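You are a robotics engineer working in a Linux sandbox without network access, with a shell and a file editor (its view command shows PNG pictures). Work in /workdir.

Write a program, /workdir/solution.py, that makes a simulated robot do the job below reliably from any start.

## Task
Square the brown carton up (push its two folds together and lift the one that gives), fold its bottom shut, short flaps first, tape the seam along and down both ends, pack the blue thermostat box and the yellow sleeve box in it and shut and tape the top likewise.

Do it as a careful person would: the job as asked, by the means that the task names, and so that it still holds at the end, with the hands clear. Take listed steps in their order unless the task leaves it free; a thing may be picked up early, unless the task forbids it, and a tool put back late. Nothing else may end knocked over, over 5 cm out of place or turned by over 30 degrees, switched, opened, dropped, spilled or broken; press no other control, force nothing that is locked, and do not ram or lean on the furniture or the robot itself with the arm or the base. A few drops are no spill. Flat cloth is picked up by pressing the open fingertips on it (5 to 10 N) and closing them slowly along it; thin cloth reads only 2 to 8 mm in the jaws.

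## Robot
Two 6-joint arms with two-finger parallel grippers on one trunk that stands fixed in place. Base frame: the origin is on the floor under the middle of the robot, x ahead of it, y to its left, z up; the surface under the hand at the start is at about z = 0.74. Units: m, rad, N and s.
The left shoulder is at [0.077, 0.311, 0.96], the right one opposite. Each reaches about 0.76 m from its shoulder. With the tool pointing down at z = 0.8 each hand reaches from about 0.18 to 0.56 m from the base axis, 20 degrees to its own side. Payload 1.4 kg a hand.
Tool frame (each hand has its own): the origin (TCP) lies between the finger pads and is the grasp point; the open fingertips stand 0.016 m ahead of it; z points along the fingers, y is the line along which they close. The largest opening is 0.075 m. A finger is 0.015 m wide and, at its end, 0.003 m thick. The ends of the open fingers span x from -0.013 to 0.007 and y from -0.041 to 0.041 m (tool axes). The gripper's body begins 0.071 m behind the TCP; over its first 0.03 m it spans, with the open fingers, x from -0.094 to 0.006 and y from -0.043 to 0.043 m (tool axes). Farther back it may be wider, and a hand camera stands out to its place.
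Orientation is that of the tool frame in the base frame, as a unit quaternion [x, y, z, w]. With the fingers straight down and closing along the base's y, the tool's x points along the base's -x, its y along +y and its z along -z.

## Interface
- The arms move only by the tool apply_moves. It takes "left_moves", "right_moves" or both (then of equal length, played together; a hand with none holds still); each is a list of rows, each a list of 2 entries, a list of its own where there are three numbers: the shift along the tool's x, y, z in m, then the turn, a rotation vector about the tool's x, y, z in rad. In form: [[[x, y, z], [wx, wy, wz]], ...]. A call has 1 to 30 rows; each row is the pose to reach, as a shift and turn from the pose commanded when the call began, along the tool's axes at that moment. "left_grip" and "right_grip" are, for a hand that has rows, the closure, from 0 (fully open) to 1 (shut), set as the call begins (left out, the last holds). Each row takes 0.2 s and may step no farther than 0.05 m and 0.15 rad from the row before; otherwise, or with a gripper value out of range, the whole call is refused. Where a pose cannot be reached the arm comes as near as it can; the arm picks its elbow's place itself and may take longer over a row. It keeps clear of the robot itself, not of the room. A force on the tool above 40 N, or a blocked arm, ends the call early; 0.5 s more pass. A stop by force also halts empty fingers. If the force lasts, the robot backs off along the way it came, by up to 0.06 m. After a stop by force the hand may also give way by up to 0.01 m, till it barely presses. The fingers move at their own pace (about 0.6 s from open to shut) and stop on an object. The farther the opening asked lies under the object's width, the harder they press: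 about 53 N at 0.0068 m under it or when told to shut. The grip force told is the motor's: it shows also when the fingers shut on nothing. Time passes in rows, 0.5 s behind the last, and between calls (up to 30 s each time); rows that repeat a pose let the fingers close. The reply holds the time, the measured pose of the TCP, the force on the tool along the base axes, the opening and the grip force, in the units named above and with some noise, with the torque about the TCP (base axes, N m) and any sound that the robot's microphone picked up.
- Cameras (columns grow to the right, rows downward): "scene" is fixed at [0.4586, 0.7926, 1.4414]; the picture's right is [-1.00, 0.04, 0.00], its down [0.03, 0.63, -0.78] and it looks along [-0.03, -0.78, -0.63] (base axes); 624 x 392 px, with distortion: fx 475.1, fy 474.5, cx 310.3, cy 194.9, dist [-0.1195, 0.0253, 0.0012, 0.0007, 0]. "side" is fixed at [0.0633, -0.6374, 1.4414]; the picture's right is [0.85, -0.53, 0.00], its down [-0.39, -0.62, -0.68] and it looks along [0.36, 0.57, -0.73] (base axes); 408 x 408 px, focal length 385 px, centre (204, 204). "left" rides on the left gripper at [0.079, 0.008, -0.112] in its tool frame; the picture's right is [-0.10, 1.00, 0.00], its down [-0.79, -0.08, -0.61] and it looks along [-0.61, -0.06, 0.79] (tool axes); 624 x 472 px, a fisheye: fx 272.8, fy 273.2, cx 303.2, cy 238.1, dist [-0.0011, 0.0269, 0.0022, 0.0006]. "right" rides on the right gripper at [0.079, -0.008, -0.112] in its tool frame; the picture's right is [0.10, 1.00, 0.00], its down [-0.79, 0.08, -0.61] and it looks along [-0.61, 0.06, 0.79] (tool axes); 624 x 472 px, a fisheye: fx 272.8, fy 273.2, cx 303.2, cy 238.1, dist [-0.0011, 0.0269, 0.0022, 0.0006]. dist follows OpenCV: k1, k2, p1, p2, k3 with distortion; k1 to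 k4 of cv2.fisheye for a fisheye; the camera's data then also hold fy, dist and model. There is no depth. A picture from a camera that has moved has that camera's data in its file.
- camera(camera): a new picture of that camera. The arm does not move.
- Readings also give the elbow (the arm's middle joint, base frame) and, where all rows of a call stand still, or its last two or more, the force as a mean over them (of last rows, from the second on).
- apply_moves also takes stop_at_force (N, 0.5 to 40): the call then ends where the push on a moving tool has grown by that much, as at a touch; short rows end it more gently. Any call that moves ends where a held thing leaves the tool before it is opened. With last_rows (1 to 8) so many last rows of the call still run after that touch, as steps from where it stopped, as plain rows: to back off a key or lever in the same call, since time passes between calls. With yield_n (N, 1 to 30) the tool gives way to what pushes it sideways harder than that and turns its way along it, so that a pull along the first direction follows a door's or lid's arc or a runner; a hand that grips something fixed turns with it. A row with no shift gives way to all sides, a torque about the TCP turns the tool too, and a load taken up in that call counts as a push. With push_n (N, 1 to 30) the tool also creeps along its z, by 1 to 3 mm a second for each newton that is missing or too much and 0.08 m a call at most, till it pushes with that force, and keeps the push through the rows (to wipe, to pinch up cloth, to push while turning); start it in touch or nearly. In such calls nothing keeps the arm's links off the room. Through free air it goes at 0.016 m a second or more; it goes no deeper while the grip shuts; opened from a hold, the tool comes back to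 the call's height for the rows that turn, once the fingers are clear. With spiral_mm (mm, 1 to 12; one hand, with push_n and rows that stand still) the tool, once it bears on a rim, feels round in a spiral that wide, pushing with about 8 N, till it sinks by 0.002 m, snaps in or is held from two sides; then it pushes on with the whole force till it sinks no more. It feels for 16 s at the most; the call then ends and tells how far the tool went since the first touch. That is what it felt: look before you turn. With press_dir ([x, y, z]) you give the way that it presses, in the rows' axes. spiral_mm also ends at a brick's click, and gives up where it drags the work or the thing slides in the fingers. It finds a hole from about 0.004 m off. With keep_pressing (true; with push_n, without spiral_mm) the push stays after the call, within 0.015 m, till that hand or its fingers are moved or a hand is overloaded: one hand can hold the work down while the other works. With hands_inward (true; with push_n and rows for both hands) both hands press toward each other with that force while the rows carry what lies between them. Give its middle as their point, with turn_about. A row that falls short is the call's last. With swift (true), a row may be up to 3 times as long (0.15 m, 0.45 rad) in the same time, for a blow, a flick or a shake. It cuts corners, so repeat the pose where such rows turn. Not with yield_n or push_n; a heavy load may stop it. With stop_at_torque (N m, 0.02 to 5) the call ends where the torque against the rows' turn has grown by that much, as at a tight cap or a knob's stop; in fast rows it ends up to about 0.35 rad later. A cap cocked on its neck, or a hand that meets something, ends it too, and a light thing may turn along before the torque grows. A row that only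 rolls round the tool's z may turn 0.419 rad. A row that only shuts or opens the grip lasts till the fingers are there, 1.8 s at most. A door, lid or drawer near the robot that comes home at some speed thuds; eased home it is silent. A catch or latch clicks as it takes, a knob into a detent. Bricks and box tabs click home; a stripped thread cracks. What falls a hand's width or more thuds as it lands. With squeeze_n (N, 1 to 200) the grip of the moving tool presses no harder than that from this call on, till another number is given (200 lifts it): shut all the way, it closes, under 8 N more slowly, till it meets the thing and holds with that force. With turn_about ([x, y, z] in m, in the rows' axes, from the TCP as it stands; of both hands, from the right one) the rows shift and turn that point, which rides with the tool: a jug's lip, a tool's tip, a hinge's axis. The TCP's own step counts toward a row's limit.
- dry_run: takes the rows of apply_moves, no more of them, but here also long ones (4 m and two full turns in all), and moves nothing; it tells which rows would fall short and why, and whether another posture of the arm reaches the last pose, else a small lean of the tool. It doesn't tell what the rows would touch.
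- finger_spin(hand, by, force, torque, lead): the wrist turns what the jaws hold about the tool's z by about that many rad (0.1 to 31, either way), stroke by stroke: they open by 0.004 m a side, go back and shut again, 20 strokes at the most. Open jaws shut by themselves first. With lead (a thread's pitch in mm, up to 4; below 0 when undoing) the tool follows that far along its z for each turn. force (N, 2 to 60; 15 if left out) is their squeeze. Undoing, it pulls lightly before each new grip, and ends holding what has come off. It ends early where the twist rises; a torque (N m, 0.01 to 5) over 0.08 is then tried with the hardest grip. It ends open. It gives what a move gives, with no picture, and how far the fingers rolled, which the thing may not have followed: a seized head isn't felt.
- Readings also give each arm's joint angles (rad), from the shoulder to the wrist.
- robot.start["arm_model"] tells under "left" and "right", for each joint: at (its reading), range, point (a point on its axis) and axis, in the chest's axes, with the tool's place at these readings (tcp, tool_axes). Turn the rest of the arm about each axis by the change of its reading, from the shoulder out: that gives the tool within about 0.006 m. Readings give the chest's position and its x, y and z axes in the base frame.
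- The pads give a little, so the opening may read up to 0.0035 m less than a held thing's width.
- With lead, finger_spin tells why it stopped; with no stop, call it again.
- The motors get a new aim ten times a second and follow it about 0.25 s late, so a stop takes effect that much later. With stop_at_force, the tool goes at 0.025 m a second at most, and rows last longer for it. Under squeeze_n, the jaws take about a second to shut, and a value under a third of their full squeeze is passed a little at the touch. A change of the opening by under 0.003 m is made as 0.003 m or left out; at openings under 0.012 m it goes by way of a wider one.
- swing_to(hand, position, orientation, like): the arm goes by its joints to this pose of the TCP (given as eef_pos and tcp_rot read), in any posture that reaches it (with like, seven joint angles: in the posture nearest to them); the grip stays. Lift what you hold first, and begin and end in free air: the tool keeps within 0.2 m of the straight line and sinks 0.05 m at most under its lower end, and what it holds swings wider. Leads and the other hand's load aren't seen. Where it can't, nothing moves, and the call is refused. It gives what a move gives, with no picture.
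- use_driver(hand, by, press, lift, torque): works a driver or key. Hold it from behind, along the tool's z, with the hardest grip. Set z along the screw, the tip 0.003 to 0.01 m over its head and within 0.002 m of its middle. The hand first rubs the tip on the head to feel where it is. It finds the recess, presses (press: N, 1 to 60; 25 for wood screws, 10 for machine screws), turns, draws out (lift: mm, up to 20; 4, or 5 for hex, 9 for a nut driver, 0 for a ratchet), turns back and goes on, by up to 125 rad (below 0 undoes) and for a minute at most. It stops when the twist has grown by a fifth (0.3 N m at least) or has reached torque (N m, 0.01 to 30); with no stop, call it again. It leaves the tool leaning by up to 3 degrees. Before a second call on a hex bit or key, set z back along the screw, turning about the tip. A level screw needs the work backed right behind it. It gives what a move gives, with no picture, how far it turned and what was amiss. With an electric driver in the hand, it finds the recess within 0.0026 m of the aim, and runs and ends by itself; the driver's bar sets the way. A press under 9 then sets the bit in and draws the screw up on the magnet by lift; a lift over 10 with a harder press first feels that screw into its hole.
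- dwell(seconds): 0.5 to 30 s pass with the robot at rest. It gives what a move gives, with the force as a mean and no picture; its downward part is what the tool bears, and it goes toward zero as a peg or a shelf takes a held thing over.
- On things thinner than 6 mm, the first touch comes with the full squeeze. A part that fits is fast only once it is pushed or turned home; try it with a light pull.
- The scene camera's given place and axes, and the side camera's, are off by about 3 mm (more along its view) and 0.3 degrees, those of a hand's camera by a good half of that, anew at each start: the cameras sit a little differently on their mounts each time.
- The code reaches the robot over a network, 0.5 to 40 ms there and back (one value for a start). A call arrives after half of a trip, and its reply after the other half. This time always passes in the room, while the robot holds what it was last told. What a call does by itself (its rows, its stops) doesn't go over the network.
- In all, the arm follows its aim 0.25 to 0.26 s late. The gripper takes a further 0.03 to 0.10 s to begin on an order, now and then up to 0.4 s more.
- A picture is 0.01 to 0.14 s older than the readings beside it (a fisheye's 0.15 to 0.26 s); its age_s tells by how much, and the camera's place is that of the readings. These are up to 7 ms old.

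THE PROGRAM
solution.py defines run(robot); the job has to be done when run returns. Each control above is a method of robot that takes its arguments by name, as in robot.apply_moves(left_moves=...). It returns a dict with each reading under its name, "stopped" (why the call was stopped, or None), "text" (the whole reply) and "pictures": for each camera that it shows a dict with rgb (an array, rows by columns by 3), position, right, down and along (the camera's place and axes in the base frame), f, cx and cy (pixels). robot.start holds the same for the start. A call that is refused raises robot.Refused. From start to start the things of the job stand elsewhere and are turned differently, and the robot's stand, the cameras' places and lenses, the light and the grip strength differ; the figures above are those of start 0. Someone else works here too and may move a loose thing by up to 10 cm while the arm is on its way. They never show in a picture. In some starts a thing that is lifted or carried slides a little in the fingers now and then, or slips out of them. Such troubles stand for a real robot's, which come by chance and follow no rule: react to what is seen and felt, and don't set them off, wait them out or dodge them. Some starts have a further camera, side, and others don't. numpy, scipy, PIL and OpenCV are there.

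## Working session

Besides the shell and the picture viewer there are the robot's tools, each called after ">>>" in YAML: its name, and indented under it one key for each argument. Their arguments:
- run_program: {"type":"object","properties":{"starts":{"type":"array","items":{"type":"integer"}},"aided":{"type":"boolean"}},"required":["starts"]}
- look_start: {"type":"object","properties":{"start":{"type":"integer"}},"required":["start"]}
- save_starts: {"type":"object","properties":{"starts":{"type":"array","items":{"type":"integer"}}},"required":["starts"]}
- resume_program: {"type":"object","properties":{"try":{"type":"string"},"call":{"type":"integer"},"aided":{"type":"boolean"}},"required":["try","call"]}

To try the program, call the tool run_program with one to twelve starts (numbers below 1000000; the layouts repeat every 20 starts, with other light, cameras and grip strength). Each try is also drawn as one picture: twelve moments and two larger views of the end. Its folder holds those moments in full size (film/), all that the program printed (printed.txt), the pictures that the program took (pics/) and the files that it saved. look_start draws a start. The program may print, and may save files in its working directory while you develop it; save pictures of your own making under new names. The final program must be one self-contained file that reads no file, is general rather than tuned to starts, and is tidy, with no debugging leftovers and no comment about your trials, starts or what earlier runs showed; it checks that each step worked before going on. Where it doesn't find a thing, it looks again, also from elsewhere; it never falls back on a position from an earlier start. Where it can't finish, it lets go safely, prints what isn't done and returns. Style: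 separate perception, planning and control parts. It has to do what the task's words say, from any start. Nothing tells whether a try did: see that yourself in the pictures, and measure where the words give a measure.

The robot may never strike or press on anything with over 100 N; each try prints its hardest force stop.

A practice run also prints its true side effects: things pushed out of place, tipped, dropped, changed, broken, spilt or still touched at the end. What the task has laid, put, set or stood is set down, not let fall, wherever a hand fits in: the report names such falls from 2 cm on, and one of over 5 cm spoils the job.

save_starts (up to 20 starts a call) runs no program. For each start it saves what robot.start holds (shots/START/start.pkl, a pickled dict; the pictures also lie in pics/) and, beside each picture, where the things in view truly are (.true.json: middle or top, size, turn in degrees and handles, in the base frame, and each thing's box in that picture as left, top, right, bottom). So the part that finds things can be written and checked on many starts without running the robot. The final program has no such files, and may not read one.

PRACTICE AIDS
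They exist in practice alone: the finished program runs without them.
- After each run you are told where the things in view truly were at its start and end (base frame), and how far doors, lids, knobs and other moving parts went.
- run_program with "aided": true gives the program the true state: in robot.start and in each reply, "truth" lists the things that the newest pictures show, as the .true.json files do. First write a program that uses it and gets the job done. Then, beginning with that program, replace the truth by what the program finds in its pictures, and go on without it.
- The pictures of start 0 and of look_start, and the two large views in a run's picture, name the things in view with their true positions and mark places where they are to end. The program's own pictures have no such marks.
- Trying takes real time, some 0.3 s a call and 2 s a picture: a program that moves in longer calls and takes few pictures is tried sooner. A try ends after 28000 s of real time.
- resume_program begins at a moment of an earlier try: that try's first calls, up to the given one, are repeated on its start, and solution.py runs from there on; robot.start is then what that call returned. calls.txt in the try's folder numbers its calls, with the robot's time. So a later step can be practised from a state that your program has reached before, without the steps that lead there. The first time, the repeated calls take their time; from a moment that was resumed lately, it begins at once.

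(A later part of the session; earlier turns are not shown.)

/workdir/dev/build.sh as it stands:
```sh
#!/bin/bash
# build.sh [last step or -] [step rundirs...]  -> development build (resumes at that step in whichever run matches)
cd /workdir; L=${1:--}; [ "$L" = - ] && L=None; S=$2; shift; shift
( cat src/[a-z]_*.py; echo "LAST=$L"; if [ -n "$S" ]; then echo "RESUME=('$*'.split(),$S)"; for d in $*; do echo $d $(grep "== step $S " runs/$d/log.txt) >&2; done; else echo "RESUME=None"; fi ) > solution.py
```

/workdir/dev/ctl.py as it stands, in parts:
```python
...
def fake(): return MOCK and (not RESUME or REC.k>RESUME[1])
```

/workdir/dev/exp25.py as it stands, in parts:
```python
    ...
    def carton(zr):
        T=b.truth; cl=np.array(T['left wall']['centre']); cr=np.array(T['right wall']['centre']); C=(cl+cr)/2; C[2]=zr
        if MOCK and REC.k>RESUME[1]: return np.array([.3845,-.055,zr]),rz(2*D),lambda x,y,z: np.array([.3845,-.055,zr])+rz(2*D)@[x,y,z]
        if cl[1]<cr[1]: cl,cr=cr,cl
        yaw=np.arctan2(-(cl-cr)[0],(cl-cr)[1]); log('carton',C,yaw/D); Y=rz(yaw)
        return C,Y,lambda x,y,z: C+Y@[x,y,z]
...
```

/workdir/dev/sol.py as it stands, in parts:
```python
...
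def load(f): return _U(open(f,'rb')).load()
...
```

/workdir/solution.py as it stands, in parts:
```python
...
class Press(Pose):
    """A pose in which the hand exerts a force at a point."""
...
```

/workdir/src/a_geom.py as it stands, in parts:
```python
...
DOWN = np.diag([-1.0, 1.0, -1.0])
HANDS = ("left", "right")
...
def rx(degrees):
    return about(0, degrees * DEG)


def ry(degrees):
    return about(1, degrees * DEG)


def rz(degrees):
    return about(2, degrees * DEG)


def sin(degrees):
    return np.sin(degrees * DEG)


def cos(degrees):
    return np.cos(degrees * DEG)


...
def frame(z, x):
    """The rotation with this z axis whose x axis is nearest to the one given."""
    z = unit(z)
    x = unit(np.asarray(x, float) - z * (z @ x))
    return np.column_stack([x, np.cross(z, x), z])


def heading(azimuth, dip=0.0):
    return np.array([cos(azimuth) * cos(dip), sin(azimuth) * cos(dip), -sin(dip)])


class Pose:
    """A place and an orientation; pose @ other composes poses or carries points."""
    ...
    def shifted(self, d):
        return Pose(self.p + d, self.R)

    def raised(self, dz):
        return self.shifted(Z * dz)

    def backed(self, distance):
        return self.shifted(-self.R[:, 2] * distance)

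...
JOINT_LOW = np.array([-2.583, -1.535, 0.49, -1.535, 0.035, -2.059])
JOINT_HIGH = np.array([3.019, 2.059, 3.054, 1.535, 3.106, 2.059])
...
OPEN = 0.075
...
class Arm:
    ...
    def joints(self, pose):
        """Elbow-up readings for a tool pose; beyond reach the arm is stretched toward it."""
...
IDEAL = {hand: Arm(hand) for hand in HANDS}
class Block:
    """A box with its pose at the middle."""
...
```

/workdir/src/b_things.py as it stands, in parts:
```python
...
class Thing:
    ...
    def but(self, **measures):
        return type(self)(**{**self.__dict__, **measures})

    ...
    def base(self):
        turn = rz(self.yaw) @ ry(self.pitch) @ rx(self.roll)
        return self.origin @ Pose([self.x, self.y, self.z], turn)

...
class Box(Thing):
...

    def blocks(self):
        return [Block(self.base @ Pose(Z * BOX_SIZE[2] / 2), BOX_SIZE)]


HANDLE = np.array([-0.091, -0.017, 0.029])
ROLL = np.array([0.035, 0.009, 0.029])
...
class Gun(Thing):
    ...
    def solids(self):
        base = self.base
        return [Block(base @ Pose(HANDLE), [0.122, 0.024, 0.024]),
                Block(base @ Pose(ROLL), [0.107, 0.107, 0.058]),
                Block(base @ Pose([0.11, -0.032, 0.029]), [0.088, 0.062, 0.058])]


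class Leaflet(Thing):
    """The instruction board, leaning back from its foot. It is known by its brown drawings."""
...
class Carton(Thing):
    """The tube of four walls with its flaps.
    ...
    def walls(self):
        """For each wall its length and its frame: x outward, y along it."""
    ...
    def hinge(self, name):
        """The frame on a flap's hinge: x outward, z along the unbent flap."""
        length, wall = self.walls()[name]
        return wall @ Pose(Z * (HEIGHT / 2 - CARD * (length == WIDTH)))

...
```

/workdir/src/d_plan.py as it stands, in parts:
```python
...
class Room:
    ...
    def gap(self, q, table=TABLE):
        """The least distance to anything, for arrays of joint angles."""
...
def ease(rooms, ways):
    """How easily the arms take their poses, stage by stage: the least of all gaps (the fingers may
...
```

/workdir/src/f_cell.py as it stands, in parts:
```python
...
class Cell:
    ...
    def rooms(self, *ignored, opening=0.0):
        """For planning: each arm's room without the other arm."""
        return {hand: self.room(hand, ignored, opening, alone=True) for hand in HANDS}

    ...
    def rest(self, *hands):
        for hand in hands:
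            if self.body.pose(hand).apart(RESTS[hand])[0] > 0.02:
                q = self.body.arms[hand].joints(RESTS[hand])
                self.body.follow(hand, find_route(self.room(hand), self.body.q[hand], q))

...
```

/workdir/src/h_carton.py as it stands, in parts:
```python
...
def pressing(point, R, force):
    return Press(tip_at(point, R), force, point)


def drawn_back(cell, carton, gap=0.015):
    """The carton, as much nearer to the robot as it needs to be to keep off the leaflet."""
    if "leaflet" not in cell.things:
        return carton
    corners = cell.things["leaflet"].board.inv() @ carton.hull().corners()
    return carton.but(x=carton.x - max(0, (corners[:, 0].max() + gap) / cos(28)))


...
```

```bash
cd /workdir; dev/lg 046_start19 5
```

```text
== step 5 square_up at call 88 t=0 real=1
 [89] t=133 l [0.466 0.058 0.789] e[ 1.  1. -2.] 0.5d F[-6.  0.  2.] w0.000
 [90] t=135 r [ 0.363 -0.365  0.796] e[-2. -1. -0.] 0.7d F[-4.  2.  1.] w0.000
# [93] fit1 carton q=0.99 sc20/20 le64/65 ri86/86 x=0.414 y=-0.158 yaw=-14 sd2.1  n[-3  0  0] f[-3  1  0] l[-2  1  0] r[-4  1  0] | 
 [94] t=137 l [0.463 0.049 0.749] e[-0.  0.  3.] 0.4d F[-5.  2.  4.] w0.000 r [ 0.362 -0.361  0.756] e[-1. -1.  0.] 0.4d F[-0.  0.  2.] w0.000
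 [95] t=139 l [0.461 0.036 0.748] e[ 3. -1. 10.] 2.2d F[-2.  3.  9.] w0.000 r [ 0.369 -0.334  0.757] e[-1. -3.  0.] 1.0d F[-0. -1.  3.] w0.000
T [96] squeezed [0.436, -0.081, 0.742] -104.0 0 
 [97] t=140 r [ 0.37  -0.332  0.777] e[-1. -3. -3.] 1.2d F[ 0. -2. -2.] w0.000
T [98] 10 [0.437, -0.08, 0.747] -104.0 3 
 [99] t=142 r [ 0.371 -0.329  0.801] e[-1. -7. -3.] 2.3d F[-1. -5. -2.] w0.000
T [100] 20 [0.438, -0.079, 0.754] -104.0 7 
 [101] t=144 r [ 0.373 -0.324  0.822] e[ -2. -12.  -5.] 4.2d F[-1. -7. -1.] w0.000
T [102] 30 [0.438, -0.078, 0.76] -104.0 10 
 [103] t=145 r [ 0.374 -0.319  0.842] e[ -3. -14.  -6.] 4.7d F[-2. -6. -1.] w0.000
T [104] 40 [0.437, -0.076, 0.766] -104.0 13 
 [105] t=146 r [ 0.376 -0.31   0.858] e[ -5. -22.  -8.] 7.2d F[-1. -9.  2.] w0.000
T [106] 50 [0.436, -0.071, 0.771] -104.0 16 
 [107] t=151 r [ 0.417 -0.133  0.866] e[ -7. -19.  -8.] 5.4d F[ -6. -10.   0.] w0.000
T [108] 125 [0.444, -0.085, 0.751] -109.0 2 lw=119 rw=119
 [109] t=154 r [ 0.379 -0.295  0.857] e[1. 2. 0.] 0.4d F[ 1. -0.  2.] w0.000
 [110] t=157 l [0.484 0.13  0.826] e[-1.  1. -5.] 0.7d F[ 0. -0. -2.] w0.000 r [ 0.36  -0.372  0.952] e[ 1.  2. -4.] 0.4d F[-1.  0. -1.] w0.000
T [111] off [0.448, -0.084, 0.742] -108.0 0 lw=58 rw=58
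# [114] fit2 carton q=0.91 sc36/36 le77/86 ri77/87 x=0.435 y=-0.122 yaw=-18 wall=58 sd2.0  n[-1  0  0] f[-2  0  0] l[-2  0 -1] r[-1  0  0] | lw=58
== step 6 tip_bottom_up at call 114 t=157 real=41
choose stand the carton up  0.029
tip plan ((0.37, -0.07), (32, 30, 0.035, -1))
 [115] t=164 r [0.328 0.045 1.135] e[ 0. -1.  4.] 0.4d F[-0. -1.  3.] w0.075
 [116] t=167 r [ 0.301 -0.081  0.885] e[2. 2. 0.] 0.6d F[-1.  0.  3.] w0.075
# [118] fit3 carton q=0.98 sc45/45 ri79/82 x=0.438 y=-0.121 yaw=-18 wall=59 sd2.5  n[2 0 0] f[1 2 1] l[2 1 0] r[1 1 0] | lw=58
 [119] t=169 r [ 0.341 -0.093  0.905] e[ 1. -1. -1.] 0.5d F[ 1.  1. -3.] w0.075
 [120] t=171 r [ 0.343 -0.094  0.909] e[ 3. -2.  3.] 1.3d F[ 0. -1.  2.] w0.003
 [121] t=178 r [ 0.434 -0.067  0.986] e[12.  6.  8.] 4.1d F[-4. -1.  2.] w0.003
 [122] t=179 r [ 0.441 -0.068  0.986] e[ 9.  5. 11.] 3.7d F[-5. -2. 10.] w0.003
# [125] fit4 carton q=0.86 sc46/46 le57/61 ri116/148 x=0.384 y=-0.056 yaw=-1 wall=54 sway=0 near=-1 left=0 far=6 right=4 sd2.0  n[0 4 0] f[ 0  4 -1] l[ 0  4 -1] r[-1  4  0] | bbf=9 lw=54
== step 7 end at call 125 t=179 real=69
```

```bash
cd /workdir; cat dev/gun.py dev/opt_tape.py; grep -n "def loaded" -A12 dev/kin.py; python3 -c "
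import json;L=json.load(open('dev/layouts.json'))
for k,v in L.items(): print(k,{n[:4]:[round(x,2) if abs(x)<1 else round(x) for x in p] for n,p in v.items() if n in('tape gun','leaflet')})"; grep -E "roller|heard|^#" runs/038_start19/log.txt | sed -E 's/(b|f|l|r)(b|t)f=-?[0-2] ?//g; s/ +/ /g' | tail -42 | cut -c1-130
```

```text
def gun_R(az,lean):
    """gun axes (x nose, y back of travel, z roller axis) for travel azimuth, lean>0: handle ahead"""
    tr=np.array([np.cos(az*D),np.sin(az*D),0]); dn=np.array([0,0,-1.])
    x=dn*np.cos(lean*D)-tr*np.sin(lean*D); y=-tr*np.cos(lean*D)-dn*np.sin(lean*D)
    return np.c_[x,y,np.cross(x,y)]
def grip_in_gun(gx,t,flip):
    z=np.array([np.sin(t*D),0,-np.cos(t*D)])
    return np.array([gx-0.1415,0.033,0.0]),frame(z,[1,0,0] if flip else [-1,0,0])
def gun_hand(roller,G,grip): return np.asarray(roller)+G@grip[0],G@grip[1]
def gun_spheres(roller,G):
    S=[(x,-.017,0,.018) for x in np.arange(-.14,-.02,.02)]+[(.035+.028*np.cos(a),.009+.028*np.sin(a),z,.026) for a in np.arange(0,6.2,.78) for z in (-.008,.008)]+[(x,y,z,.014) for x,y in ((.1415,-.05),(.12,-.035),(.10,-.035)) for z in (-.02,0,.02)]
    S=np.array(S); S[:,:3]=roller+(S[:,:3]-[.1415,-.05,0])@G.T; return S
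exec(open('/tmp/lib.py').read())
import sys
zr=float(sys.argv[1]); XM=float(sys.argv[2]); L=52
ph1=[(-.15,.05,10),(-.13,-.06,10),(-.12,.015,10),(-0.01,.015,0)]; ph2=[(.09,.015,L),(.12,.005,L),(.12,-.05,L),(.13,-.05,35)]
def ev(v,show=False):
    xc,yc,yaw,t,gx,a,el,roll,kx,ky,ah=v
    Y=rz(yaw*D); az=90+yaw; C=np.array([xc,yc,zr]); gr=grip_in_gun(gx,t,True)
    PP=[(C+Y@[0,y,z],gun_R(az,l)) for y,z,l in ph1+ph2]
    mr=min(margin('right',*gun_hand(ro,Q,gr)) for ro,Q in PP)
    if mr<0: return -5+mr
    S=[np.vstack([gun_spheres(ro,Q),spheres('right',*gun_hand(ro,Q,gr),0.022)]) for ro,Q in PP[3:]]
    sh=min(shelf_gap(s) for s in S)
    R=frame(dirv(ah,57),[0,0,1]); mh=min(margin('left',C+Y@[0,.065,z]-R@bar(.05),R) for z in (0,.075)); gh=gap(spheres('left',C+Y@[0,.065,0]-R@bar(.05),R),S[0])
    R=frame(dirv(a,el),[0,0,1])@rz(-roll*D); P=(C+Y@[kx,ky,0]-R@bar(0),R); mk=margin('left',*P); s=spheres('left',*P); S2=np.vstack(S[1:]); gk=gap(s,S2)
    low=(s[s[:,3]>.015][:,2]-s[s[:,3]>.015][:,3]).min()-zr
    sc=[mr/.15,sh/.035,mh/.1,gh/.025,mk/.1,gk/.035,abs(np.cos((ah-yaw)*D))/.75,low/.008]
    if show:
        d=np.linalg.norm(s[:,None,:3]-S2[None,:,:3],axis=-1)-s[:,None,3]-S2[None,:,3]; i,j=np.unravel_index(d.argmin(),d.shape)
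        print(np.round(v,3),'\n  mr %.2f sh %.3f mh %.2f gh %.3f mk %.2f gk %.3f'%(mr,sh,mh,gh,mk,gk),s[i],S2[j])
    return min(sc)+0.02*np.minimum(sc,2).mean()
lo=np.array([.36,-.25,10,-10,-.11,-150,30,-60,.0,-.03,-150]); hi=np.array([XM,0,60,35,-.055,-60,70,90,.06,.08,-80])
rng=np.random.default_rng(0); m=np.array([XM,-.15,36,15,-.062,-110,58,0,.04,.04,-120]); sd=(hi-lo)*.15
for it in range(22):
    V=np.clip(m+sd*rng.standard_normal((50,11)),lo,hi); V[0]=m; f=np.array([ev(v) for v in V]); e=V[np.argsort(-f)[:10]]; m=e.mean(0); sd=.7*sd+.3*e.std(0)*1.2
print(zr,XM,round(ev(e[0],True),2))
53:def loaded(h,P,*loads):
54-    """pose to command so that the tool rests at P while it exerts the forces (F, at point)"""
55-    q=ik(h,*P)
56-    if q is None: return P
57-    w=sum(np.r_[F,np.cross(np.asarray(at)-P[0],F)] for F,at in loads)
58-    return fk(h,q+jac(h,q).T@w/KJ)
0 {'leaf': [0.67, -0.2, -17], 'tape': [0.5, -0.58, 21]}
1 {'leaf': [0.62, -0.3, -5], 'tape': [0.44, -0.62, 0.99]}
2 {'leaf': [0.67, -0.32, -12], 'tape': [0.49, -0.67, 15]}
3 {'leaf': [0.69, -0.45, 1], 'tape': [0.51, -0.72, 0.14]}
4 {'leaf': [0.49, -0.12, 1], 'tape': [0.37, -0.59, -9]}
5 {'leaf': [0.56, -0.27, -7], 'tape': [0.37, -0.63, 21]}
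6 {'leaf': [0.73, -0.25, -0.77], 'tape': [0.48, -0.59, 10]}
7 {'leaf': [0.75, -0.32, -0.78], 'tape': [0.53, -0.68, 30]}
8 {'leaf': [0.74, -0.3, 1], 'tape': [0.53, -0.65, -11]}
9 {'leaf': [0.73, -0.25, -0.91], 'tape': [0.49, -0.59, 16]}
10 {'leaf': [0.61, -0.19, -3], 'tape': [0.39, -0.52, 19]}
11 {'leaf': [0.67, -0.25, 0.0], 'tape': [0.43, -0.59, 9]}
12 {'leaf': [0.51, -0.23, -15], 'tape': [0.45, -0.58, -5]}
13 {'leaf': [0.59, -0.22, -1], 'tape': [0.46, -0.63, 15]}
14 {'leaf': [0.73, -0.35, 1], 'tape': [0.49, -0.71, 16]}
15 {'leaf': [0.62, -0.26, -4], 'tape': [0.46, -0.59, -2]}
16 {'leaf': [0.67, -0.24, -8], 'tape': [0.47, -0.69, -6]}
17 {'leaf': [0.73, -0.35, -2], 'tape': [0.49, -0.69, 10]}
18 {'leaf': [0.57, -0.25, 0.0], 'tape': [0.34, -0.59, 4]}
19 {'leaf': [0.68, -0.11, -9], 'tape': [0.52, -0.57, 18]}
 roller [ 0.0017 -0.1616 0.0483] tilt [-0.1564 -0.3905 0.0833]
 roller [ 0.0009 -0.161 0.0483] tilt [-0.1564 -0.3905 0.0833]
# [145] 0.05 carton [0.342, -0.156, 0.866] -54.0 90 | bbf=49 bw=93 fbf=44 02 lw=87 02 rw=87
# [147] 0.035 carton [0.336, -0.16, 0.866] -54.0 90 | bbf=62 bw=93 fbf=64 ftf=6 02 lw=87 02 rw=87
# [149] 0.02 carton [0.338, -0.159, 0.866] -54.0 90 | bbf=90 bw=93 fbf=80 ftf=4 02 lw=87 02 rw=87
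# [151] 0.004 carton [0.338, -0.159, 0.866] -54.0 90 | bbf=91 bw=93 fbf=79 ftf=4 02 lw=87 02 rw=87
# [155] 52 carton [0.337, -0.16, 0.866] -54.0 90 | bbf=91 bw=93 fbf=83 ftf=5 02 lw=87 02 rw=87
# [158] 57 carton [0.333, -0.162, 0.866] -54.0 90 | bbf=90 bw=93 fbf=91 ftf=8 02 lw=87 02 rw=87
 roller [ 0.0015 -0.1291 -0.0473] tilt [0.4105 0.1752 0.0365]
 TEXT ['heard: rip']
 roller [ 0.0008 -0.1217 -0.0515] tilt [-0.1567 0.1747 -0.0864]
# [164] wall carton [0.333, -0.162, 0.866] -54.0 90 | bbf=90 bw=93 fbf=91 ftf=8 02 lw=87 02 rw=87
 TEXT ['heard: rip']
 roller [-0.0006 -0.1219 -0.0115] tilt [-0.1567 0.1747 -0.0864]
# [166] up carton [0.333, -0.162, 0.866] -54.0 90 | bbf=90 bw=93 fbf=91 ftf=8 02 lw=87 02 rw=87
 TEXT ['heard: rip']
 roller [ 0.0044 -0.0906 0.0134] tilt [ 0.4087 -0.956 0.3757]
# [168] down carton [0.333, -0.163, 0.866] -54.0 90 | bbf=91 btf=-3 bw=93 fbf=91 ftf=8 02 lw=87 02 rw=87
 TEXT ['heard: rip']
 roller [ 0.0087 -0.0077 0.013 ] tilt [ 0.8676 -1.0148 0.0076]
# [170] top carton [0.333, -0.163, 0.866] -54.0 90 | bbf=91 btf=-3 bw=93 fbf=91 ftf=8 02 lw=87 02 rw=87
 roller [ 0.0062 -0.0047 0.0129] tilt [0.8677 0.1912 0.002 ]
# [173] keep carton [0.335, -0.161, 0.866] -54.0 90 | bbf=91 bw=93 fbf=91 ftf=7 02 lw=87 02 rw=87
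 TEXT ['heard: rip, rip, rip, rip']
 TEXT ['heard: rip']
 roller [-0.0058 0.0789 0.0143] tilt [-6.8955 -4.1942 -0.8273]
# [177] end carton [0.334, -0.162, 0.866] -54.0 90 | bbf=91 bw=93 fbf=91 ftf=8 02 lw=87 02 rw=87
 TEXT ['the left forearm leant on something, up to 6 N', 'heard: rip']
 roller [ 0.0009 0.1208 -0.009 ] tilt [-3.4587 -3.1447 0.6777]
# [180] round carton [0.334, -0.162, 0.866] -54.0 90 | bbf=91 bw=93 fbf=91 ftf=7 02 lw=87 02 rw=87
 TEXT ['heard: rip']
 roller [ 0.0018 0.1128 -0.0141] tilt [-4.2073 -3.4197 0.3986]
# [183] wall carton [0.342, -0.169, 0.866] -51.0 90 | bbf=91 bw=93 fbf=91 02 lw=87 02 rw=87
 TEXT ['heard: rip']
 roller [ 0.0001 0.1136 -0.0546] tilt [-3.8874 -3.0901 0.2953]
# [185] down carton [0.342, -0.169, 0.866] -51.0 90 | bbf=91 bw=93 fbf=91 02 lw=87 02 rw=87
 TEXT ['heard: snap']
 roller [ 0.0017 0.1138 -0.0551] tilt [-3.742 -3.2791 0.4885]
# [188] cut carton [0.343, -0.17, 0.866] -51.0 90 | bbf=91 bw=93 fbf=91 02 lw=87 02 rw=87
# [207] squeeze carton [0.342, -0.179, 0.867] -46.0 90 | bbf=91 bw=93 fbf=91 02 lw=87 02 rw=87
# [209] dragged carton [0.341, -0.004, 0.872] -86.0 90 | bbf=91 bw=93 fbf=91 02 lw=87 02 rw=87
# [211] off carton [0.341, -0.002, 0.866] -85.0 90 | bbf=91 bw=93 fbf=91 02 lw=87 02 rw=87
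```

```bash
cd /workdir; python3 - <<'E'
p='src/b_things.py'; s=open(p).read()
s=s.replace('''    def blocks(self):
        blocks = []
        for name, (length, wall) in self.walls().items():''','''    def flap(self, name, bend):
        """The same frame, turned with the flap."""
        return self.hinge(name) @ Pose(R=ry(-bend))

    def sheared(self, wall, fixed):
        """A copy with another wall angle, in which the named wall has stayed in its place."""
        other = self.but(wall=wall)
        shift = self.walls()[fixed][1].p - other.walls()[fixed][1].p
        return other.but(x=self.x + shift[0], y=self.y + shift[1])

    def blocks(self):
        blocks = []
        for name, (length, wall) in self.walls().items():''')
s=s.replace('''        return [Block(base @ Pose(HANDLE), [0.122, 0.024, 0.024]),
                Block(base @ Pose(ROLL), [0.107, 0.107, 0.058]),
                Block(base @ Pose([0.11, -0.032, 0.029]), [0.088, 0.062, 0.058])]''','''        roll = [Block(base @ Pose(ROLL, rz(turn)), [0.107, 0.044, 0.058]) for turn in (0, 45, 90, 135)]
        return roll + [Block(base @ Pose(HANDLE), [0.122, 0.024, 0.024]),
                       Block(base @ Pose([0.113, -0.037, 0.029]), [0.081, 0.05, 0.058])]''')
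open(p,'w').write(s)
E
cat > src/i_flaps.py <<'E'


# Flaps

CREASE_TRACK = -0.02
BAR_DIP = 54
BAR_TIP, BAR_HEEL = np.array([-0.004, 0, 0.016]), np.array([-0.09, 0, -0.052])


def short_flap_ways(carton, style):
    """Both fingertips' poses that fold the short flaps; then the left fingers' sloping edge slides
    on until it lies across both, and the right tip leaves."""
    azimuth, pitch = style
    rim = carton.rim
    tools = {"left": rim.R @ frame(heading(azimuth, BAR_DIP), Z),
             "right": rim.R @ ry(-pitch) @ rx(32) @ DOWN}

    def on_flap(hand, bend, radius):
        flap = carton.flap(hand, bend)
        point = flap @ [0.006, 0, radius] + rim.R[:, 0] * CREASE_TRACK
        return pressing(point, tools[hand], -flap.R[:, 0] * 3.5 * max(bend, 0) / 90)

    def across(y, height, force):
        pose = Pose(rim @ [CREASE_TRACK, y, height] - tools["left"] @ BAR_TIP, tools["left"])
        return Press(pose, -force * Z, pose @ ((BAR_TIP + BAR_HEEL) / 2))

    bends = (-30, -10, 5, 20, 35, 50, 65, 80, 88)
    left = [on_flap("left", bend, 0.06) for bend in bends]
    right = [on_flap("right", bend, np.interp(bend, (50, 88), (0.06, 0.04))) for bend in bends]
    left += [across(0.04, 0.005, 2), across(-0.05, 0.005, 2)] + [across(-0.05, -0.002, 6)] * 3
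    right += [on_flap("right", 101, 0.034)] * 3
    right += [on_flap("right", 60, 0.03).raised(0.01), on_flap("right", 0, 0.05).shifted(-0.04 * rim.R[:, 1])]
    return {"left": left, "right": right}


def flap_grip(carton, name, bend, pitch, lead=0, back=0.0):
    """The tool's pose that holds a long flap by its end, the far one on the right and the near one
    on the left. With a lead, the hand is rolled ahead of the flap."""
    tool = Pose([0, -0.092, 0.054], ry(-lead) @ frame([0, cos(pitch), -sin(pitch)], -Z))
    return (carton.flap(name, bend) @ tool).backed(back)


CREASE = 80


def long_flap_way(carton, name, style):
    """Poses that take a long flap, crease it and bring it back to about where it will rest."""
    pitch, lead = style
    bend = getattr(carton, name)
    way = [flap_grip(carton, name, bend, pitch, max(lead - bend, 0), back) for back in (0.05, 0)]
    return way + [flap_grip(carton, name, max(b, bend), pitch) for b in (25, 38, 52, 66, CREASE, 62, 44)]


SHORT_STYLES = list(product((-90, -80, -70), (0, 15, 30)))
LONG_STYLES = list(product((10, 20, 30, 40), (0, 15)))


def rate_long_flap(cell, carton, name, style):
    hand = "right" if name == "far" else "left"
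    way = long_flap_way(carton, name, style)
    return min(ease(cell.rooms("carton", opening=OPEN), {hand: way[:2]}),
               ease(cell.rooms("carton"), {hand: way[2:]}))
E
dev/build.sh; dev/sp <<'E'
import types
class C(Cell):
    def __init__(s): 
        s.body=types.SimpleNamespace(arms=dict(IDEAL),opening={h:0 for h in HANDS}); s.things={}; s.held={h:None for h in HANDS}; s.unknown=[]
c=C()
for under in (0,90):
  for leaf in (.49,.7):
    c.things={'leaflet':Leaflet(x=leaf,y=-.12)}
    print('under',under,'leaf',leaf)
    for x,yaw in product((.32,.35,.38,.41),(0,12)):
        o=''
        for y in (-.1,-.05,0,.05):
            k=Carton(x=x,y=y,yaw=yaw,under=under); R=c.rooms()
            a=max((ease(R,short_flap_ways(k,s)),s) for s in SHORT_STYLES)
            f=max((rate_long_flap(c,k,'far',s),s) for s in LONG_STYLES); n=max((rate_long_flap(c,k,'near',s),s) for s in LONG_STYLES)
            o+=f" | {a[0]*1e3:3.0f} {f[0]*1e3:3.0f} {n[0]*1e3:3.0f}"
            if y==0: e=f"{a[1]} {f[1]} {n[1]}"
        print(x,'%2d'%yaw,o,e)
E
```

```text
under 0 leaf 0.49
0.32  0  | -52  -7  24 | -44 -15  12 | -34 -14  -0 | -20  -4 -34 (-90, 30) (40, 15) (10, 15)
0.32 12  | -75   5  28 | -68  10  20 | -59   7   8 | -47   6   1 (-90, 30) (20, 15) (30, 15)
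0.35  0  | -47   2  22 | -38  -4   9 | -28  -5   0 | -15   2 -43 (-90, 30) (40, 15) (10, 15)
0.35 12  | -70   8  30 | -62  10  17 | -53  13  15 | -41  13   1 (-90, 30) (20, 15) (10, 15)
0.38  0  | -42  10  19 | -33   6   7 | -23   3   1 | -10   9 -53 (-90, 30) (10, 15) (10, 15)
0.38 12  | -65   7  26 | -57  17  18 | -48  19  15 | -36  21   1 (-90, 30) (30, 15) (10, 15)
0.41  0  | -37  17  16 | -28  14   5 | -18  12 -23 |  -5  15 -64 (-90, 30) (10, 15) (10, 15)
0.41 12  | -61  -2  28 | -53  16  27 | -43  25  14 | -32  26   1 (-90, 30) (30, 15) (10, 15)
under 0 leaf 0.7
0.32  0  | -52  -7  24 | -44 -15  12 | -34 -14  -0 | -20  -4 -34 (-90, 30) (40, 15) (10, 15)
0.32 12  | -75   5  28 | -68  10  20 | -59   7   8 | -47   6   1 (-90, 30) (20, 15) (30, 15)
0.35  0  | -47   2  22 | -38  -4   9 | -28  -5   0 | -15   2 -43 (-90, 30) (40, 15) (10, 15)
0.35 12  | -70   8  30 | -62  10  17 | -53  13  15 | -41  13   1 (-90, 30) (20, 15) (10, 15)
0.38  0  | -42  10  19 | -33   6   7 | -23   3   1 | -10   9 -53 (-90, 30) (10, 15) (10, 15)
0.38 12  | -65   7  26 | -57  17  18 | -48  19  15 | -36  21   1 (-90, 30) (30, 15) (10, 15)
0.41  0  | -37  17  16 | -28  14   5 | -18  12 -23 |  -5  15 -64 (-90, 30) (10, 15) (10, 15)
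0.41 12  | -61  -2  28 | -53  16  27 | -43  25  14 | -32  30   1 (-90, 30) (30, 15) (10, 15)
under 90 leaf 0.49
0.32  0  | -52 -38  10 | -44 -51   4 | -34 -59  -0 | -20 -52 -25 (-90, 30) (10, 15) (10, 15)
0.32 12  | -75  -9  16 | -68 -11  11 | -59 -22   8 | -47 -25   2 (-90, 30) (10, 0) (30, 15)
0.35  0  | -47 -26  10 | -38 -34   9 | -28 -43   0 | -15 -39 -27 (-90, 30) (10, 15) (10, 15)
0.35 12  | -70 -10  15 | -62 -11  17 | -53 -18  10 | -41 -12   9 (-90, 30) (20, 15) (30, 15)
0.38  0  | -42 -14  19 | -33 -20   7 | -23 -29   1 | -10 -26 -39 (-90, 30) (10, 15) (10, 15)
0.38 12  | -65 -14  24 | -57  -9  14 | -48  -4   3 | -36  -0   1 (-90, 30) (20, 15) (20, 15)
0.41  0  | -37  -5  16 | -28  -8   5 | -18 -16  -8 |  -5 -15 -51 (-90, 30) (10, 15) (10, 15)
0.41 12  | -61  -2  23 | -53   3  12 | -43  -3   9 | -32  -1   1 (-90, 30) (30, 15) (10, 15)
under 90 leaf 0.7
0.32  0  | -52 -38  10 | -44 -51   4 | -34 -59  -0 | -20 -52 -25 (-90, 30) (10, 15) (10, 15)
0.32 12  | -75  -9  16 | -68 -11  11 | -59 -22   8 | -47 -25   2 (-90, 30) (10, 0) (30, 15)
0.35  0  | -47 -26  10 | -38 -34   9 | -28 -43   0 | -15 -39 -27 (-90, 30) (10, 15) (10, 15)
0.35 12  | -70 -10  15 | -62 -11  17 | -53 -18  10 | -41 -12   9 (-90, 30) (20, 15) (30, 15)
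0.38  0  | -42 -14  19 | -33 -20   7 | -23 -29   1 | -10 -26 -39 (-90, 30) (10, 15) (10, 15)
0.38 12  | -65 -14  24 | -57  -9  14 | -48  -4   3 | -36  -0   1 (-90, 30) (20, 15) (20, 15)
0.41  0  | -37  -5  16 | -28  -8   5 | -18 -16  -8 |  -5 -15 -51 (-90, 30) (10, 15) (10, 15)
0.41 12  | -61  -2  23 | -53   3  12 | -43   8   9 | -32  11   1 (-90, 30) (20, 15) (10, 15)
```

```bash
cd /workdir; python3 - <<'E'
p='src/i_flaps.py'; s=open(p).read()
a=s.index("CREASE_TRACK ="); b=s.index("def flap_grip")
s=s[:a]+'''TRACK = 0.015
BAR_DIP = 54
BAR_TIP, BAR_HEEL = np.array([-0.004, 0, 0.016]), np.array([-0.09, 0, -0.052])


def short_flap_ways(carton, style):
    """Both fingertips' poses that fold the short flaps; then the right fingers' sloping edge slides
    on until it lies across both, and the left tip leaves."""
    azimuth, pitch = style
    rim = carton.rim
    tools = {"left": rim.R @ ry(-pitch) @ rx(-32) @ DOWN,
             "right": rim.R @ frame(heading(azimuth, BAR_DIP), Z)}

    def on_flap(hand, bend, radius):
        flap = carton.flap(hand, bend)
        point = flap @ [0.006, 0, radius] + rim.R[:, 0] * TRACK
        return pressing(point, tools[hand], -flap.R[:, 0] * 3.5 * max(bend, 0) / 90)

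    def across(y, height, force):
        pose = Pose(rim @ [TRACK, y, height] - tools["right"] @ BAR_TIP, tools["right"])
        return Press(pose, -force * Z, pose @ ((BAR_TIP + BAR_HEEL) / 2))

    bends = (-30, -10, 5, 20, 35, 50, 65, 80, 88)
    right = [on_flap("right", bend, 0.06) for bend in bends]
    left = [on_flap("left", bend, np.interp(bend, (50, 88), (0.06, 0.04))) for bend in bends]
    right += [across(-0.04, 0.005, 2), across(0.05, 0.005, 2)] + [across(0.05, -0.002, 6)] * 3
    left += [on_flap("left", 101, 0.034)] * 3
    left += [on_flap("left", 60, 0.03).raised(0.01), on_flap("left", 0, 0.05).shifted(0.04 * rim.R[:, 1])]
    return {"left": left, "right": right}


'''+s[b:]
s=s.replace("product((-90, -80, -70), (0, 15, 30))","product((90, 96), (0, 15, -15))")
open(p,'w').write(s)
E
cat > dev/fake.py <<'E'
import types
class C(Cell):
    def __init__(s): 
        s.body=types.SimpleNamespace(arms=dict(IDEAL),opening={h:0 for h in HANDS}); s.things={}; s.held={h:None for h in HANDS}; s.unknown=[]
c=C()
E
dev/build.sh; dev/sp <<'E'
exec(open('/workdir/dev/fake.py').read())
for under in (0,90):
  for leaf in ((.49,-.12,1),(.51,-.23,-15)):
    c.things={'leaflet':Leaflet(x=leaf[0],y=leaf[1],yaw=leaf[2])}
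    print('under',under,'leaf',leaf)
    for x,yaw in product((.34,.37,.40),(15,25,35)):
        o=''
        for y in (-.15,-.1,-.05,0):
            k=Carton(x=x,y=y,yaw=yaw,under=under); R=c.rooms()
            a=max((ease(R,short_flap_ways(k,s)),s) for s in SHORT_STYLES)
            f=max((rate_long_flap(c,k,'far',s),s) for s in LONG_STYLES); n=max((rate_long_flap(c,k,'near',s),s) for s in LONG_STYLES)
            o+=f" | {a[0]*1e3:3.0f} {f[0]*1e3:3.0f} {n[0]*1e3:3.0f}"
            if y==-.05: e=f"{a[1]} {f[1]} {n[1]} {(drawn_back(c,k,0).x-k.x)*1e3:.0f}"
        print(x,'%2d'%yaw,o,e)
E
```

```text
under 0 leaf (0.49, -0.12, 1)
0.34 15  |  -6 -28  32 |   5   2  27 |  11  12  24 |  11  13   9 (90, 0) (40, 15) (20, 15) 0
0.34 25  | -23 -103  37 | -13 -23  34 |  -4  -3  29 |   3  12  14 (90, 15) (40, 15) (30, 15) 0
0.34 35  | -50 -97  41 | -38 -91  38 | -31 -40  35 | -26 -31  20 (90, 15) (40, 15) (40, 15) 0
0.37 15  | -13 -21  38 |  -2   0  34 |   9  18  21 |  11  22  13 (90, 15) (40, 15) (20, 15) 0
0.37 25  | -37 -87  43 | -25 -32  39 | -15 -16  26 |  -8  -2  23 (90, 15) (40, 15) (30, 15) 0
0.37 35  | -64 -101  48 | -59 -85  44 | -54 -55  31 | -48 -43  30 (90, 15) (40, 15) (40, 15) -7
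0.4 15  | -23 -29  42 | -10  -9  31 |   0   9  18 |  10  24  20 (90, 15) (40, 15) (10, 15) -14
0.4 25  | -59 -68  46 | -53 -54  35 | -38 -42  26 | -29 -30  25 (90, 15) (40, 15) (20, 15) -27
0.4 35  | -61 -102  51 | -57 -80  40 | -52 -54  32 | -47 -43  30 (90, 15) (40, 15) (30, 15) -37
under 0 leaf (0.51, -0.23, -15)
0.34 15  |  -6 -28  32 |   5   2  27 |  11  12  24 |  11  13   9 (90, 0) (40, 15) (20, 15) 0
0.34 25  | -23 -103  37 | -13 -23  34 |  -4  -3  29 |   3  12  14 (90, 15) (40, 15) (30, 15) 0
0.34 35  | -50 -97  41 | -38 -91  38 | -31 -40  35 | -26 -31  20 (90, 15) (40, 15) (40, 15) 0
0.37 15  | -13 -21  38 |  -2   0  34 |   9  18  21 |  11  22  13 (90, 15) (40, 15) (20, 15) 0
0.37 25  | -37 -87  43 | -25 -32  39 | -15 -16  26 |  -8  -2  23 (90, 15) (40, 15) (30, 15) 0
0.37 35  | -64 -101  48 | -59 -85  44 | -54 -55  31 | -48 -43  30 (90, 15) (40, 15) (40, 15) 0
0.4 15  | -23 -29  42 | -10  -9  31 |   0   9  18 |  10  24  20 (90, 15) (40, 15) (10, 15) 0
0.4 25  | -59 -68  46 | -53 -54  35 | -38 -42  26 | -29 -30  25 (90, 15) (40, 15) (20, 15) 0
0.4 35  | -61 -102  51 | -57 -80  40 | -52 -54  32 | -47 -43  30 (90, 15) (40, 15) (30, 15) 0
under 90 leaf (0.49, -0.12, 1)
0.34 15  |  11 -28  22 |  11 -22  21 |  11 -17  10 |  11 -12   7 (96, 15) (30, 15) (30, 15) 0
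0.34 25  |   3 -95  33 |  11 -23  26 |  11  -3  15 |  11  -0   8 (90, 0) (40, 15) (40, 15) 0
0.34 35  | -17 -97   0 |  -8 -91   0 |  -2 -24   0 |   4  -2   0 (90, 15) (40, 15) (40, 15) 0
0.37 15  |  11 -21  28 |  11  -8  18 |  11  -3  16 |  11  -0   7 (96, 15) (30, 15) (20, 15) 0
0.37 25  |  -8 -87  33 |   3 -22  23 |  11  -0  18 |  11   1  12 (90, 0) (40, 15) (30, 0) 0
0.37 35  | -49 -101  24 | -29 -85  21 | -21 -27  24 | -17 -13  17 (90, 15) (40, 15) (40, 15) -7
0.4 15  |   4 -17  26 |  11   3  23 |  11   1  18 |  11   0   8 (96, 15) (30, 15) (20, 15) -14
0.4 25  | -26 -68  30 | -12 -22  28 |  -2 -10  23 |   5 -11  11 (90, 15) (40, 15) (30, 15) -27
0.4 35  | -48 -102  34 | -44 -80  32 | -39 -42  28 | -34 -31  16 (90, 15) (40, 15) (40, 15) -37
under 90 leaf (0.51, -0.23, -15)
0.34 15  |  11 -28  22 |  11 -22  21 |  11 -17  10 |  11 -12   7 (96, 15) (30, 15) (30, 15) 0
0.34 25  |   3 -95  33 |  11 -23  26 |  11  -3  15 |  11  -0   8 (90, 0) (40, 15) (40, 15) 0
0.34 35  | -17 -97   0 |  -8 -91   0 |  -2 -24   0 |   4  -2   0 (90, 15) (40, 15) (40, 15) 0
0.37 15  |  11 -21  28 |  11  -8  18 |  11  -3  16 |  11  -0   7 (96, 15) (30, 15) (20, 15) 0
0.37 25  |  -8 -87  33 |   3 -22  23 |  11  -0  18 |  11   1  12 (90, 0) (40, 15) (30, 0) 0
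0.37 35  | -49 -101  24 | -29 -85  21 | -21 -27  24 | -17 -13  17 (90, 15) (40, 15) (40, 15) 0
0.4 15  |   4 -17  26 |  11   3  23 |  11   1  18 |  11   0   8 (96, 15) (30, 15) (20, 15) 0
0.4 25  | -26 -68  30 | -12 -22  28 |  -2  -1  23 |   5  13  11 (90, 15) (40, 15) (30, 15) 0
0.4 35  | -48 -102  34 | -44 -80  32 | -39 -42  28 | -34 -31  16 (90, 15) (40, 15) (40, 15) 0
```

```bash
cd /workdir; python3 - <<'E'
p='src/i_flaps.py'; s=open(p).read()
a=s.index("def flap_grip")
s=s[:a]+'''def near_flap_grip(carton, bend, pitch, lead=0, back=0.0):
    """The left hand's pose that holds the near flap by its end. With a lead, the hand is rolled
    ahead of the flap."""
    tool = Pose([0, -0.092, 0.054], ry(-lead) @ frame([0, cos(pitch), -sin(pitch)], -Z))
    return (carton.flap("near", bend) @ tool).backed(back)


def near_flap_way(carton, style):
    """Poses that take the near flap, crease it and bring it back to about where it will rest."""
    pitch, lead = style
    bend = carton.near
    way = [near_flap_grip(carton, bend, pitch, max(lead - bend, 0), back) for back in (0.05, 0)]
    return way + [near_flap_grip(carton, max(b, bend), pitch) for b in (25, 38, 52, 66, 82, 62, 44)]


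def far_flap_way(carton, style):
    """The right fingertip's poses that draw the far flap down flat and let it up again."""
    turn, lean = style
    tool = carton.rim.R @ rz(turn) @ ry(lean) @ DOWN

    def on_flap(bend, force):
        flap = carton.flap("far", bend)
        return pressing(flap @ [0.008, 0, 0.058], tool, -flap.R[:, 0] * force)

    first = on_flap(carton.far - 22, 0)
    bends = np.linspace(carton.far - 5, 92, 9)
    return ([first.raised(0.05), first] + [on_flap(bend, 0.11 * max(bend, 0)) for bend in bends]
            + [on_flap(70, 3), on_flap(45, 0), on_flap(25, 0), on_flap(25, 0).raised(0.05)])


SHORT_STYLES = list(product((90, 96), (0, 15, -15)))
NEAR_STYLES = list(product((10, 20, 30, 0), (0, 15)))
FAR_STYLES = list(product((0, 30, -30), (5, -5)))


def rate_near_flap(cell, carton, style):
    way = near_flap_way(carton, style)
    return min(ease(cell.rooms("carton", opening=OPEN), {"left": way[:2]}),
               ease(cell.rooms("carton"), {"left": way[2:]}))


def rate_far_flap(cell, carton, style, left):
    way = far_flap_way(carton, style)
    return ease(cell.rooms("carton"), {"left": [left] * len(way), "right": way})
'''
open(p,'w').write(s)
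E
dev/build.sh; dev/sp <<'E'
exec(open('/workdir/dev/fake.py').read())
for under in (0,90):
  for leaf in ((.49,-.12,1),):
    c.things={'leaflet':Leaflet(x=leaf[0],y=leaf[1],yaw=leaf[2])}
    print('under',under,'leaf',leaf)
    for x,yaw in product((.33,.36,.39),(5,12,20)):
        o=''
        for y in (-.12,-.08,-.04,0):
            k=Carton(x=x,y=y,yaw=yaw,under=under); R=c.rooms()
            a=max((min(ease(R,{h:short_flap_ways(k,s)[h]}) for h in HANDS),s) for s in SHORT_STYLES)
            n=max((rate_near_flap(c,k,s),s) for s in NEAR_STYLES); f=max((rate_far_flap(c,k,s,near_flap_grip(k,44,n[1][0])),s) for s in FAR_STYLES); 
            o+=f" | {a[0]*1e3:3.0f} {n[0]*1e3:3.0f} {f[0]*1e3:3.0f}"
            if y==-.04: e=f"{a[1]} {n[1]} {f[1]} {(drawn_back(c,k,0).x-k.x)*1e3:.0f}"
        print(x,'%2d'%yaw,o,e)
E
```

```text
under 0 leaf (0.49, -0.12, 1)
0.33  5  |  15  22 -35 |  17  13 -33 |  10  14 -36 |  -1   5 -33 (96, 15) (10, 15) (30, -5) 0
0.33 12  |   6  25 -35 |  15  26 -33 |  15  15 -35 |  13   4 -32 (96, 15) (20, 15) (30, -5) 0
0.33 20  |  -5  34 -34 |   2  27 -35 |  10  16 -35 |  17  18 -32 (90, 15) (30, 15) (30, -5) 0
0.36  5  |  13  23 -36 |  13  21 -35 |  14  15 -33 |   4   3 -31 (96, 15) (10, 15) (30, -5) 0
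0.36 12  |   2  33 -35 |  10  23 -35 |  15  13 -33 |  16  12 -30 (90, 15) (20, 15) (30, -5) 0
0.36 20  | -13  33 -37 |  -5  23 -35 |   2  19 -33 |   9  16 -30 (90, 15) (20, 15) (30, -5) 0
0.39  5  |   9  31 -35 |  16  23 -33 |  17  12 -31 |   8   3 -28 (96, 15) (10, 15) (30, -5) 0
0.39 12  |  -5  29 -35 |   4  20 -33 |  12  17 -30 |   9  15 -28 (90, 15) (10, 15) (30, -5) 0
0.39 20  | -25  29 -34 | -16  26 -32 |  -8  26 -30 |  -1  15 -28 (90, 15) (20, 15) (30, -5) -11
under 90 leaf (0.49, -0.12, 1)
0.33  5  |  35  19  12 |  22  13   3 |  10   3 -15 |  -1   5 -25 (96, 15) (20, 15) (-30, -5) 0
0.33 12  |  32  20  10 |  33  11   0 |  24   6 -25 |  13   8 -25 (96, 15) (20, 0) (30, -5) 0
0.33 20  |  20   8   9 |  28   9  -4 |  28  10 -25 |  30   5 -25 (90, 15) (30, 15) (30, -5) 0
0.36  5  |  31  19  -2 |  26  10 -25 |  14   2 -25 |   4   3 -25 (96, 15) (20, 15) (30, -5) 0
0.36 12  |  27  17  -5 |  27  11 -25 |  29  13 -25 |  18   2 -25 (96, 15) (20, 15) (30, -5) 0
0.36 20  |  13  20 -10 |  21  22 -25 |  28  13 -25 |  24   4 -25 (90, 15) (30, 15) (30, -5) 0
0.39  5  |  28  15 -25 |  29   9 -25 |  18  12 -25 |   8   2 -25 (96, 15) (10, 15) (30, -5) 0
0.39 12  |  21  22 -25 |  30  20 -25 |  27  10 -25 |  23   2 -25 (96, 15) (20, 15) (30, -5) 0
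0.39 20  |   3  29 -25 |  11  20 -25 |  19  11 -25 |  25  13 -25 (90, 15) (30, 15) (30, -5) -11
```

```bash
cd /workdir; python3 - <<'E'
p='src/i_flaps.py'; s=open(p).read()
s=s.replace("""    turn, lean = style
    tool = carton.rim.R @ rz(turn) @ ry(lean) @ DOWN
""","""    pitch, lean = style
    tool = carton.rim.R @ ry(-pitch) @ rx(lean) @ DOWN
""").replace("list(product((0, 30, -30), (5, -5)))","list(product((0, 10, 20), (20, 35, 45)))")
open(p,'w').write(s)
E
dev/build.sh; dev/sp <<'E'
exec(open('/workdir/dev/fake.py').read())
for under in (0,90):
  for leaf in ((.49,-.12,1),):
    c.things={'leaflet':Leaflet(x=leaf[0],y=leaf[1],yaw=leaf[2])}
    print('under',under,'leaf',leaf)
    for x,yaw in product((.33,.36,.39),(8,15)):
        o=''
        for y in (-.12,-.08,-.04,0):
            k=Carton(x=x,y=y,yaw=yaw,under=under); R=c.rooms()
            n=max((rate_near_flap(c,k,s),s) for s in NEAR_STYLES); f=max((rate_far_flap(c,k,s,near_flap_grip(k,44,n[1][0])),s) for s in FAR_STYLES); 
            o+=f" | {n[0]*1e3:3.0f} {f[0]*1e3:3.0f}"
            if under:
                P=lambda z,t: k.base@Pose([0,.008,z],rz(-90)@ry(-t)@DOWN)
                o+=' p%3.0f %3.0f'%(ease(R,{'left':[P(.034,0),P(.13,0)]})*1e3,ease(R,{'left':[P(.23,20)]})*1e3)
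            if y==-.08: e=f"{n[1]} {f[1]}"
        print(x,'%2d'%yaw,o,e)
k=Carton(x=.36,y=-.04,yaw=12,under=90)
for p in near_flap_way(k,(20,15)): print(IDEAL['left'].joints(p), c.rooms()['left'].gap(IDEAL['left'].joints(p)))
print(JOINT_LOW,JOINT_HIGH)
E
```

```text
under 0 leaf (0.49, -0.12, 1)
0.33  8  |  28  52 |  18  42 |   8  33 |  10  23 (20, 15) (20, 45)
0.33 15  |  26  39 |  19  47 |  21  46 |   9  34 (20, 15) (20, 45)
0.36  8  |  25  44 |  16  45 |  17  33 |   8  21 (10, 15) (20, 45)
0.36 15  |  28  30 |  28  37 |  18  42 |   7  32 (20, 15) (20, 45)
0.39  8  |  27  34 |  24  41 |  18  30 |   7  19 (10, 15) (20, 45)
0.39 15  |  36  15 |  26  13 |  16   1 |  14 -25 (20, 15) (20, 45)
under 90 leaf (0.49, -0.12, 1)
0.33  8  |  13  48 p-25  21 |  12  39 p 15  37 |   8  33 p 31  44 |   2  25 p 42  47 (20, 15) (20, 45)
0.33 15  |  15  32 p-25  25 |  15  32 p 13  39 |   7  32 p 31  46 |   5  32 p 41  50 (30, 0) (20, 45)
0.36  8  |  22  48 p-25 -25 |  15  39 p-25  28 |   7  35 p 23  37 |   2  24 p 36  42 (20, 15) (20, 45)
0.36 15  |  22  57 p-25 -17 |  14  50 p-25  32 |   7  42 p 22  41 |   7  32 p 35  46 (30, 15) (20, 35)
0.39  8  |  21  39 p-25 -25 |  12  36 p-25   8 |   4  28 p 11  29 |   7  19 p 28  36 (20, 15) (20, 20)
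0.39 15  |  19  38 p-25 -25 |  14  37 p-25  14 |  16  37 p  8  33 |   7  24 p 27  40 (20, 15) (20, 20)
[ 0.369 -0.232  2.752 -0.305  0.582 -0.283] 0.03144218253880511
[ 0.547 -0.03   2.729 -0.61   0.731 -0.123] 0.032488025678382035
[ 0.446  0.115  2.612 -0.561  0.586 -0.052] 0.04867419685310666
[ 0.384  0.257  2.52  -0.552  0.458  0.091] 0.05184383362779933
[ 0.337  0.417  2.437 -0.6    0.34   0.282] 0.05470365182250654
[ 0.307  0.59   2.38  -0.773  0.239  0.561] 0.05678681069479059
[ 0.29   0.853  2.336 -1.315  0.16   1.14 ] 0.058059967701514906
[ 0.314  0.539  2.393 -0.704  0.266  0.467] 0.056279060953492846
[ 0.362  0.325  2.482 -0.562  0.405  0.166] 0.053154535610435996
[-2.583 -1.535  0.49  -1.535  0.035 -2.059] [3.019 2.059 3.054 1.535 3.106 2.059]
```

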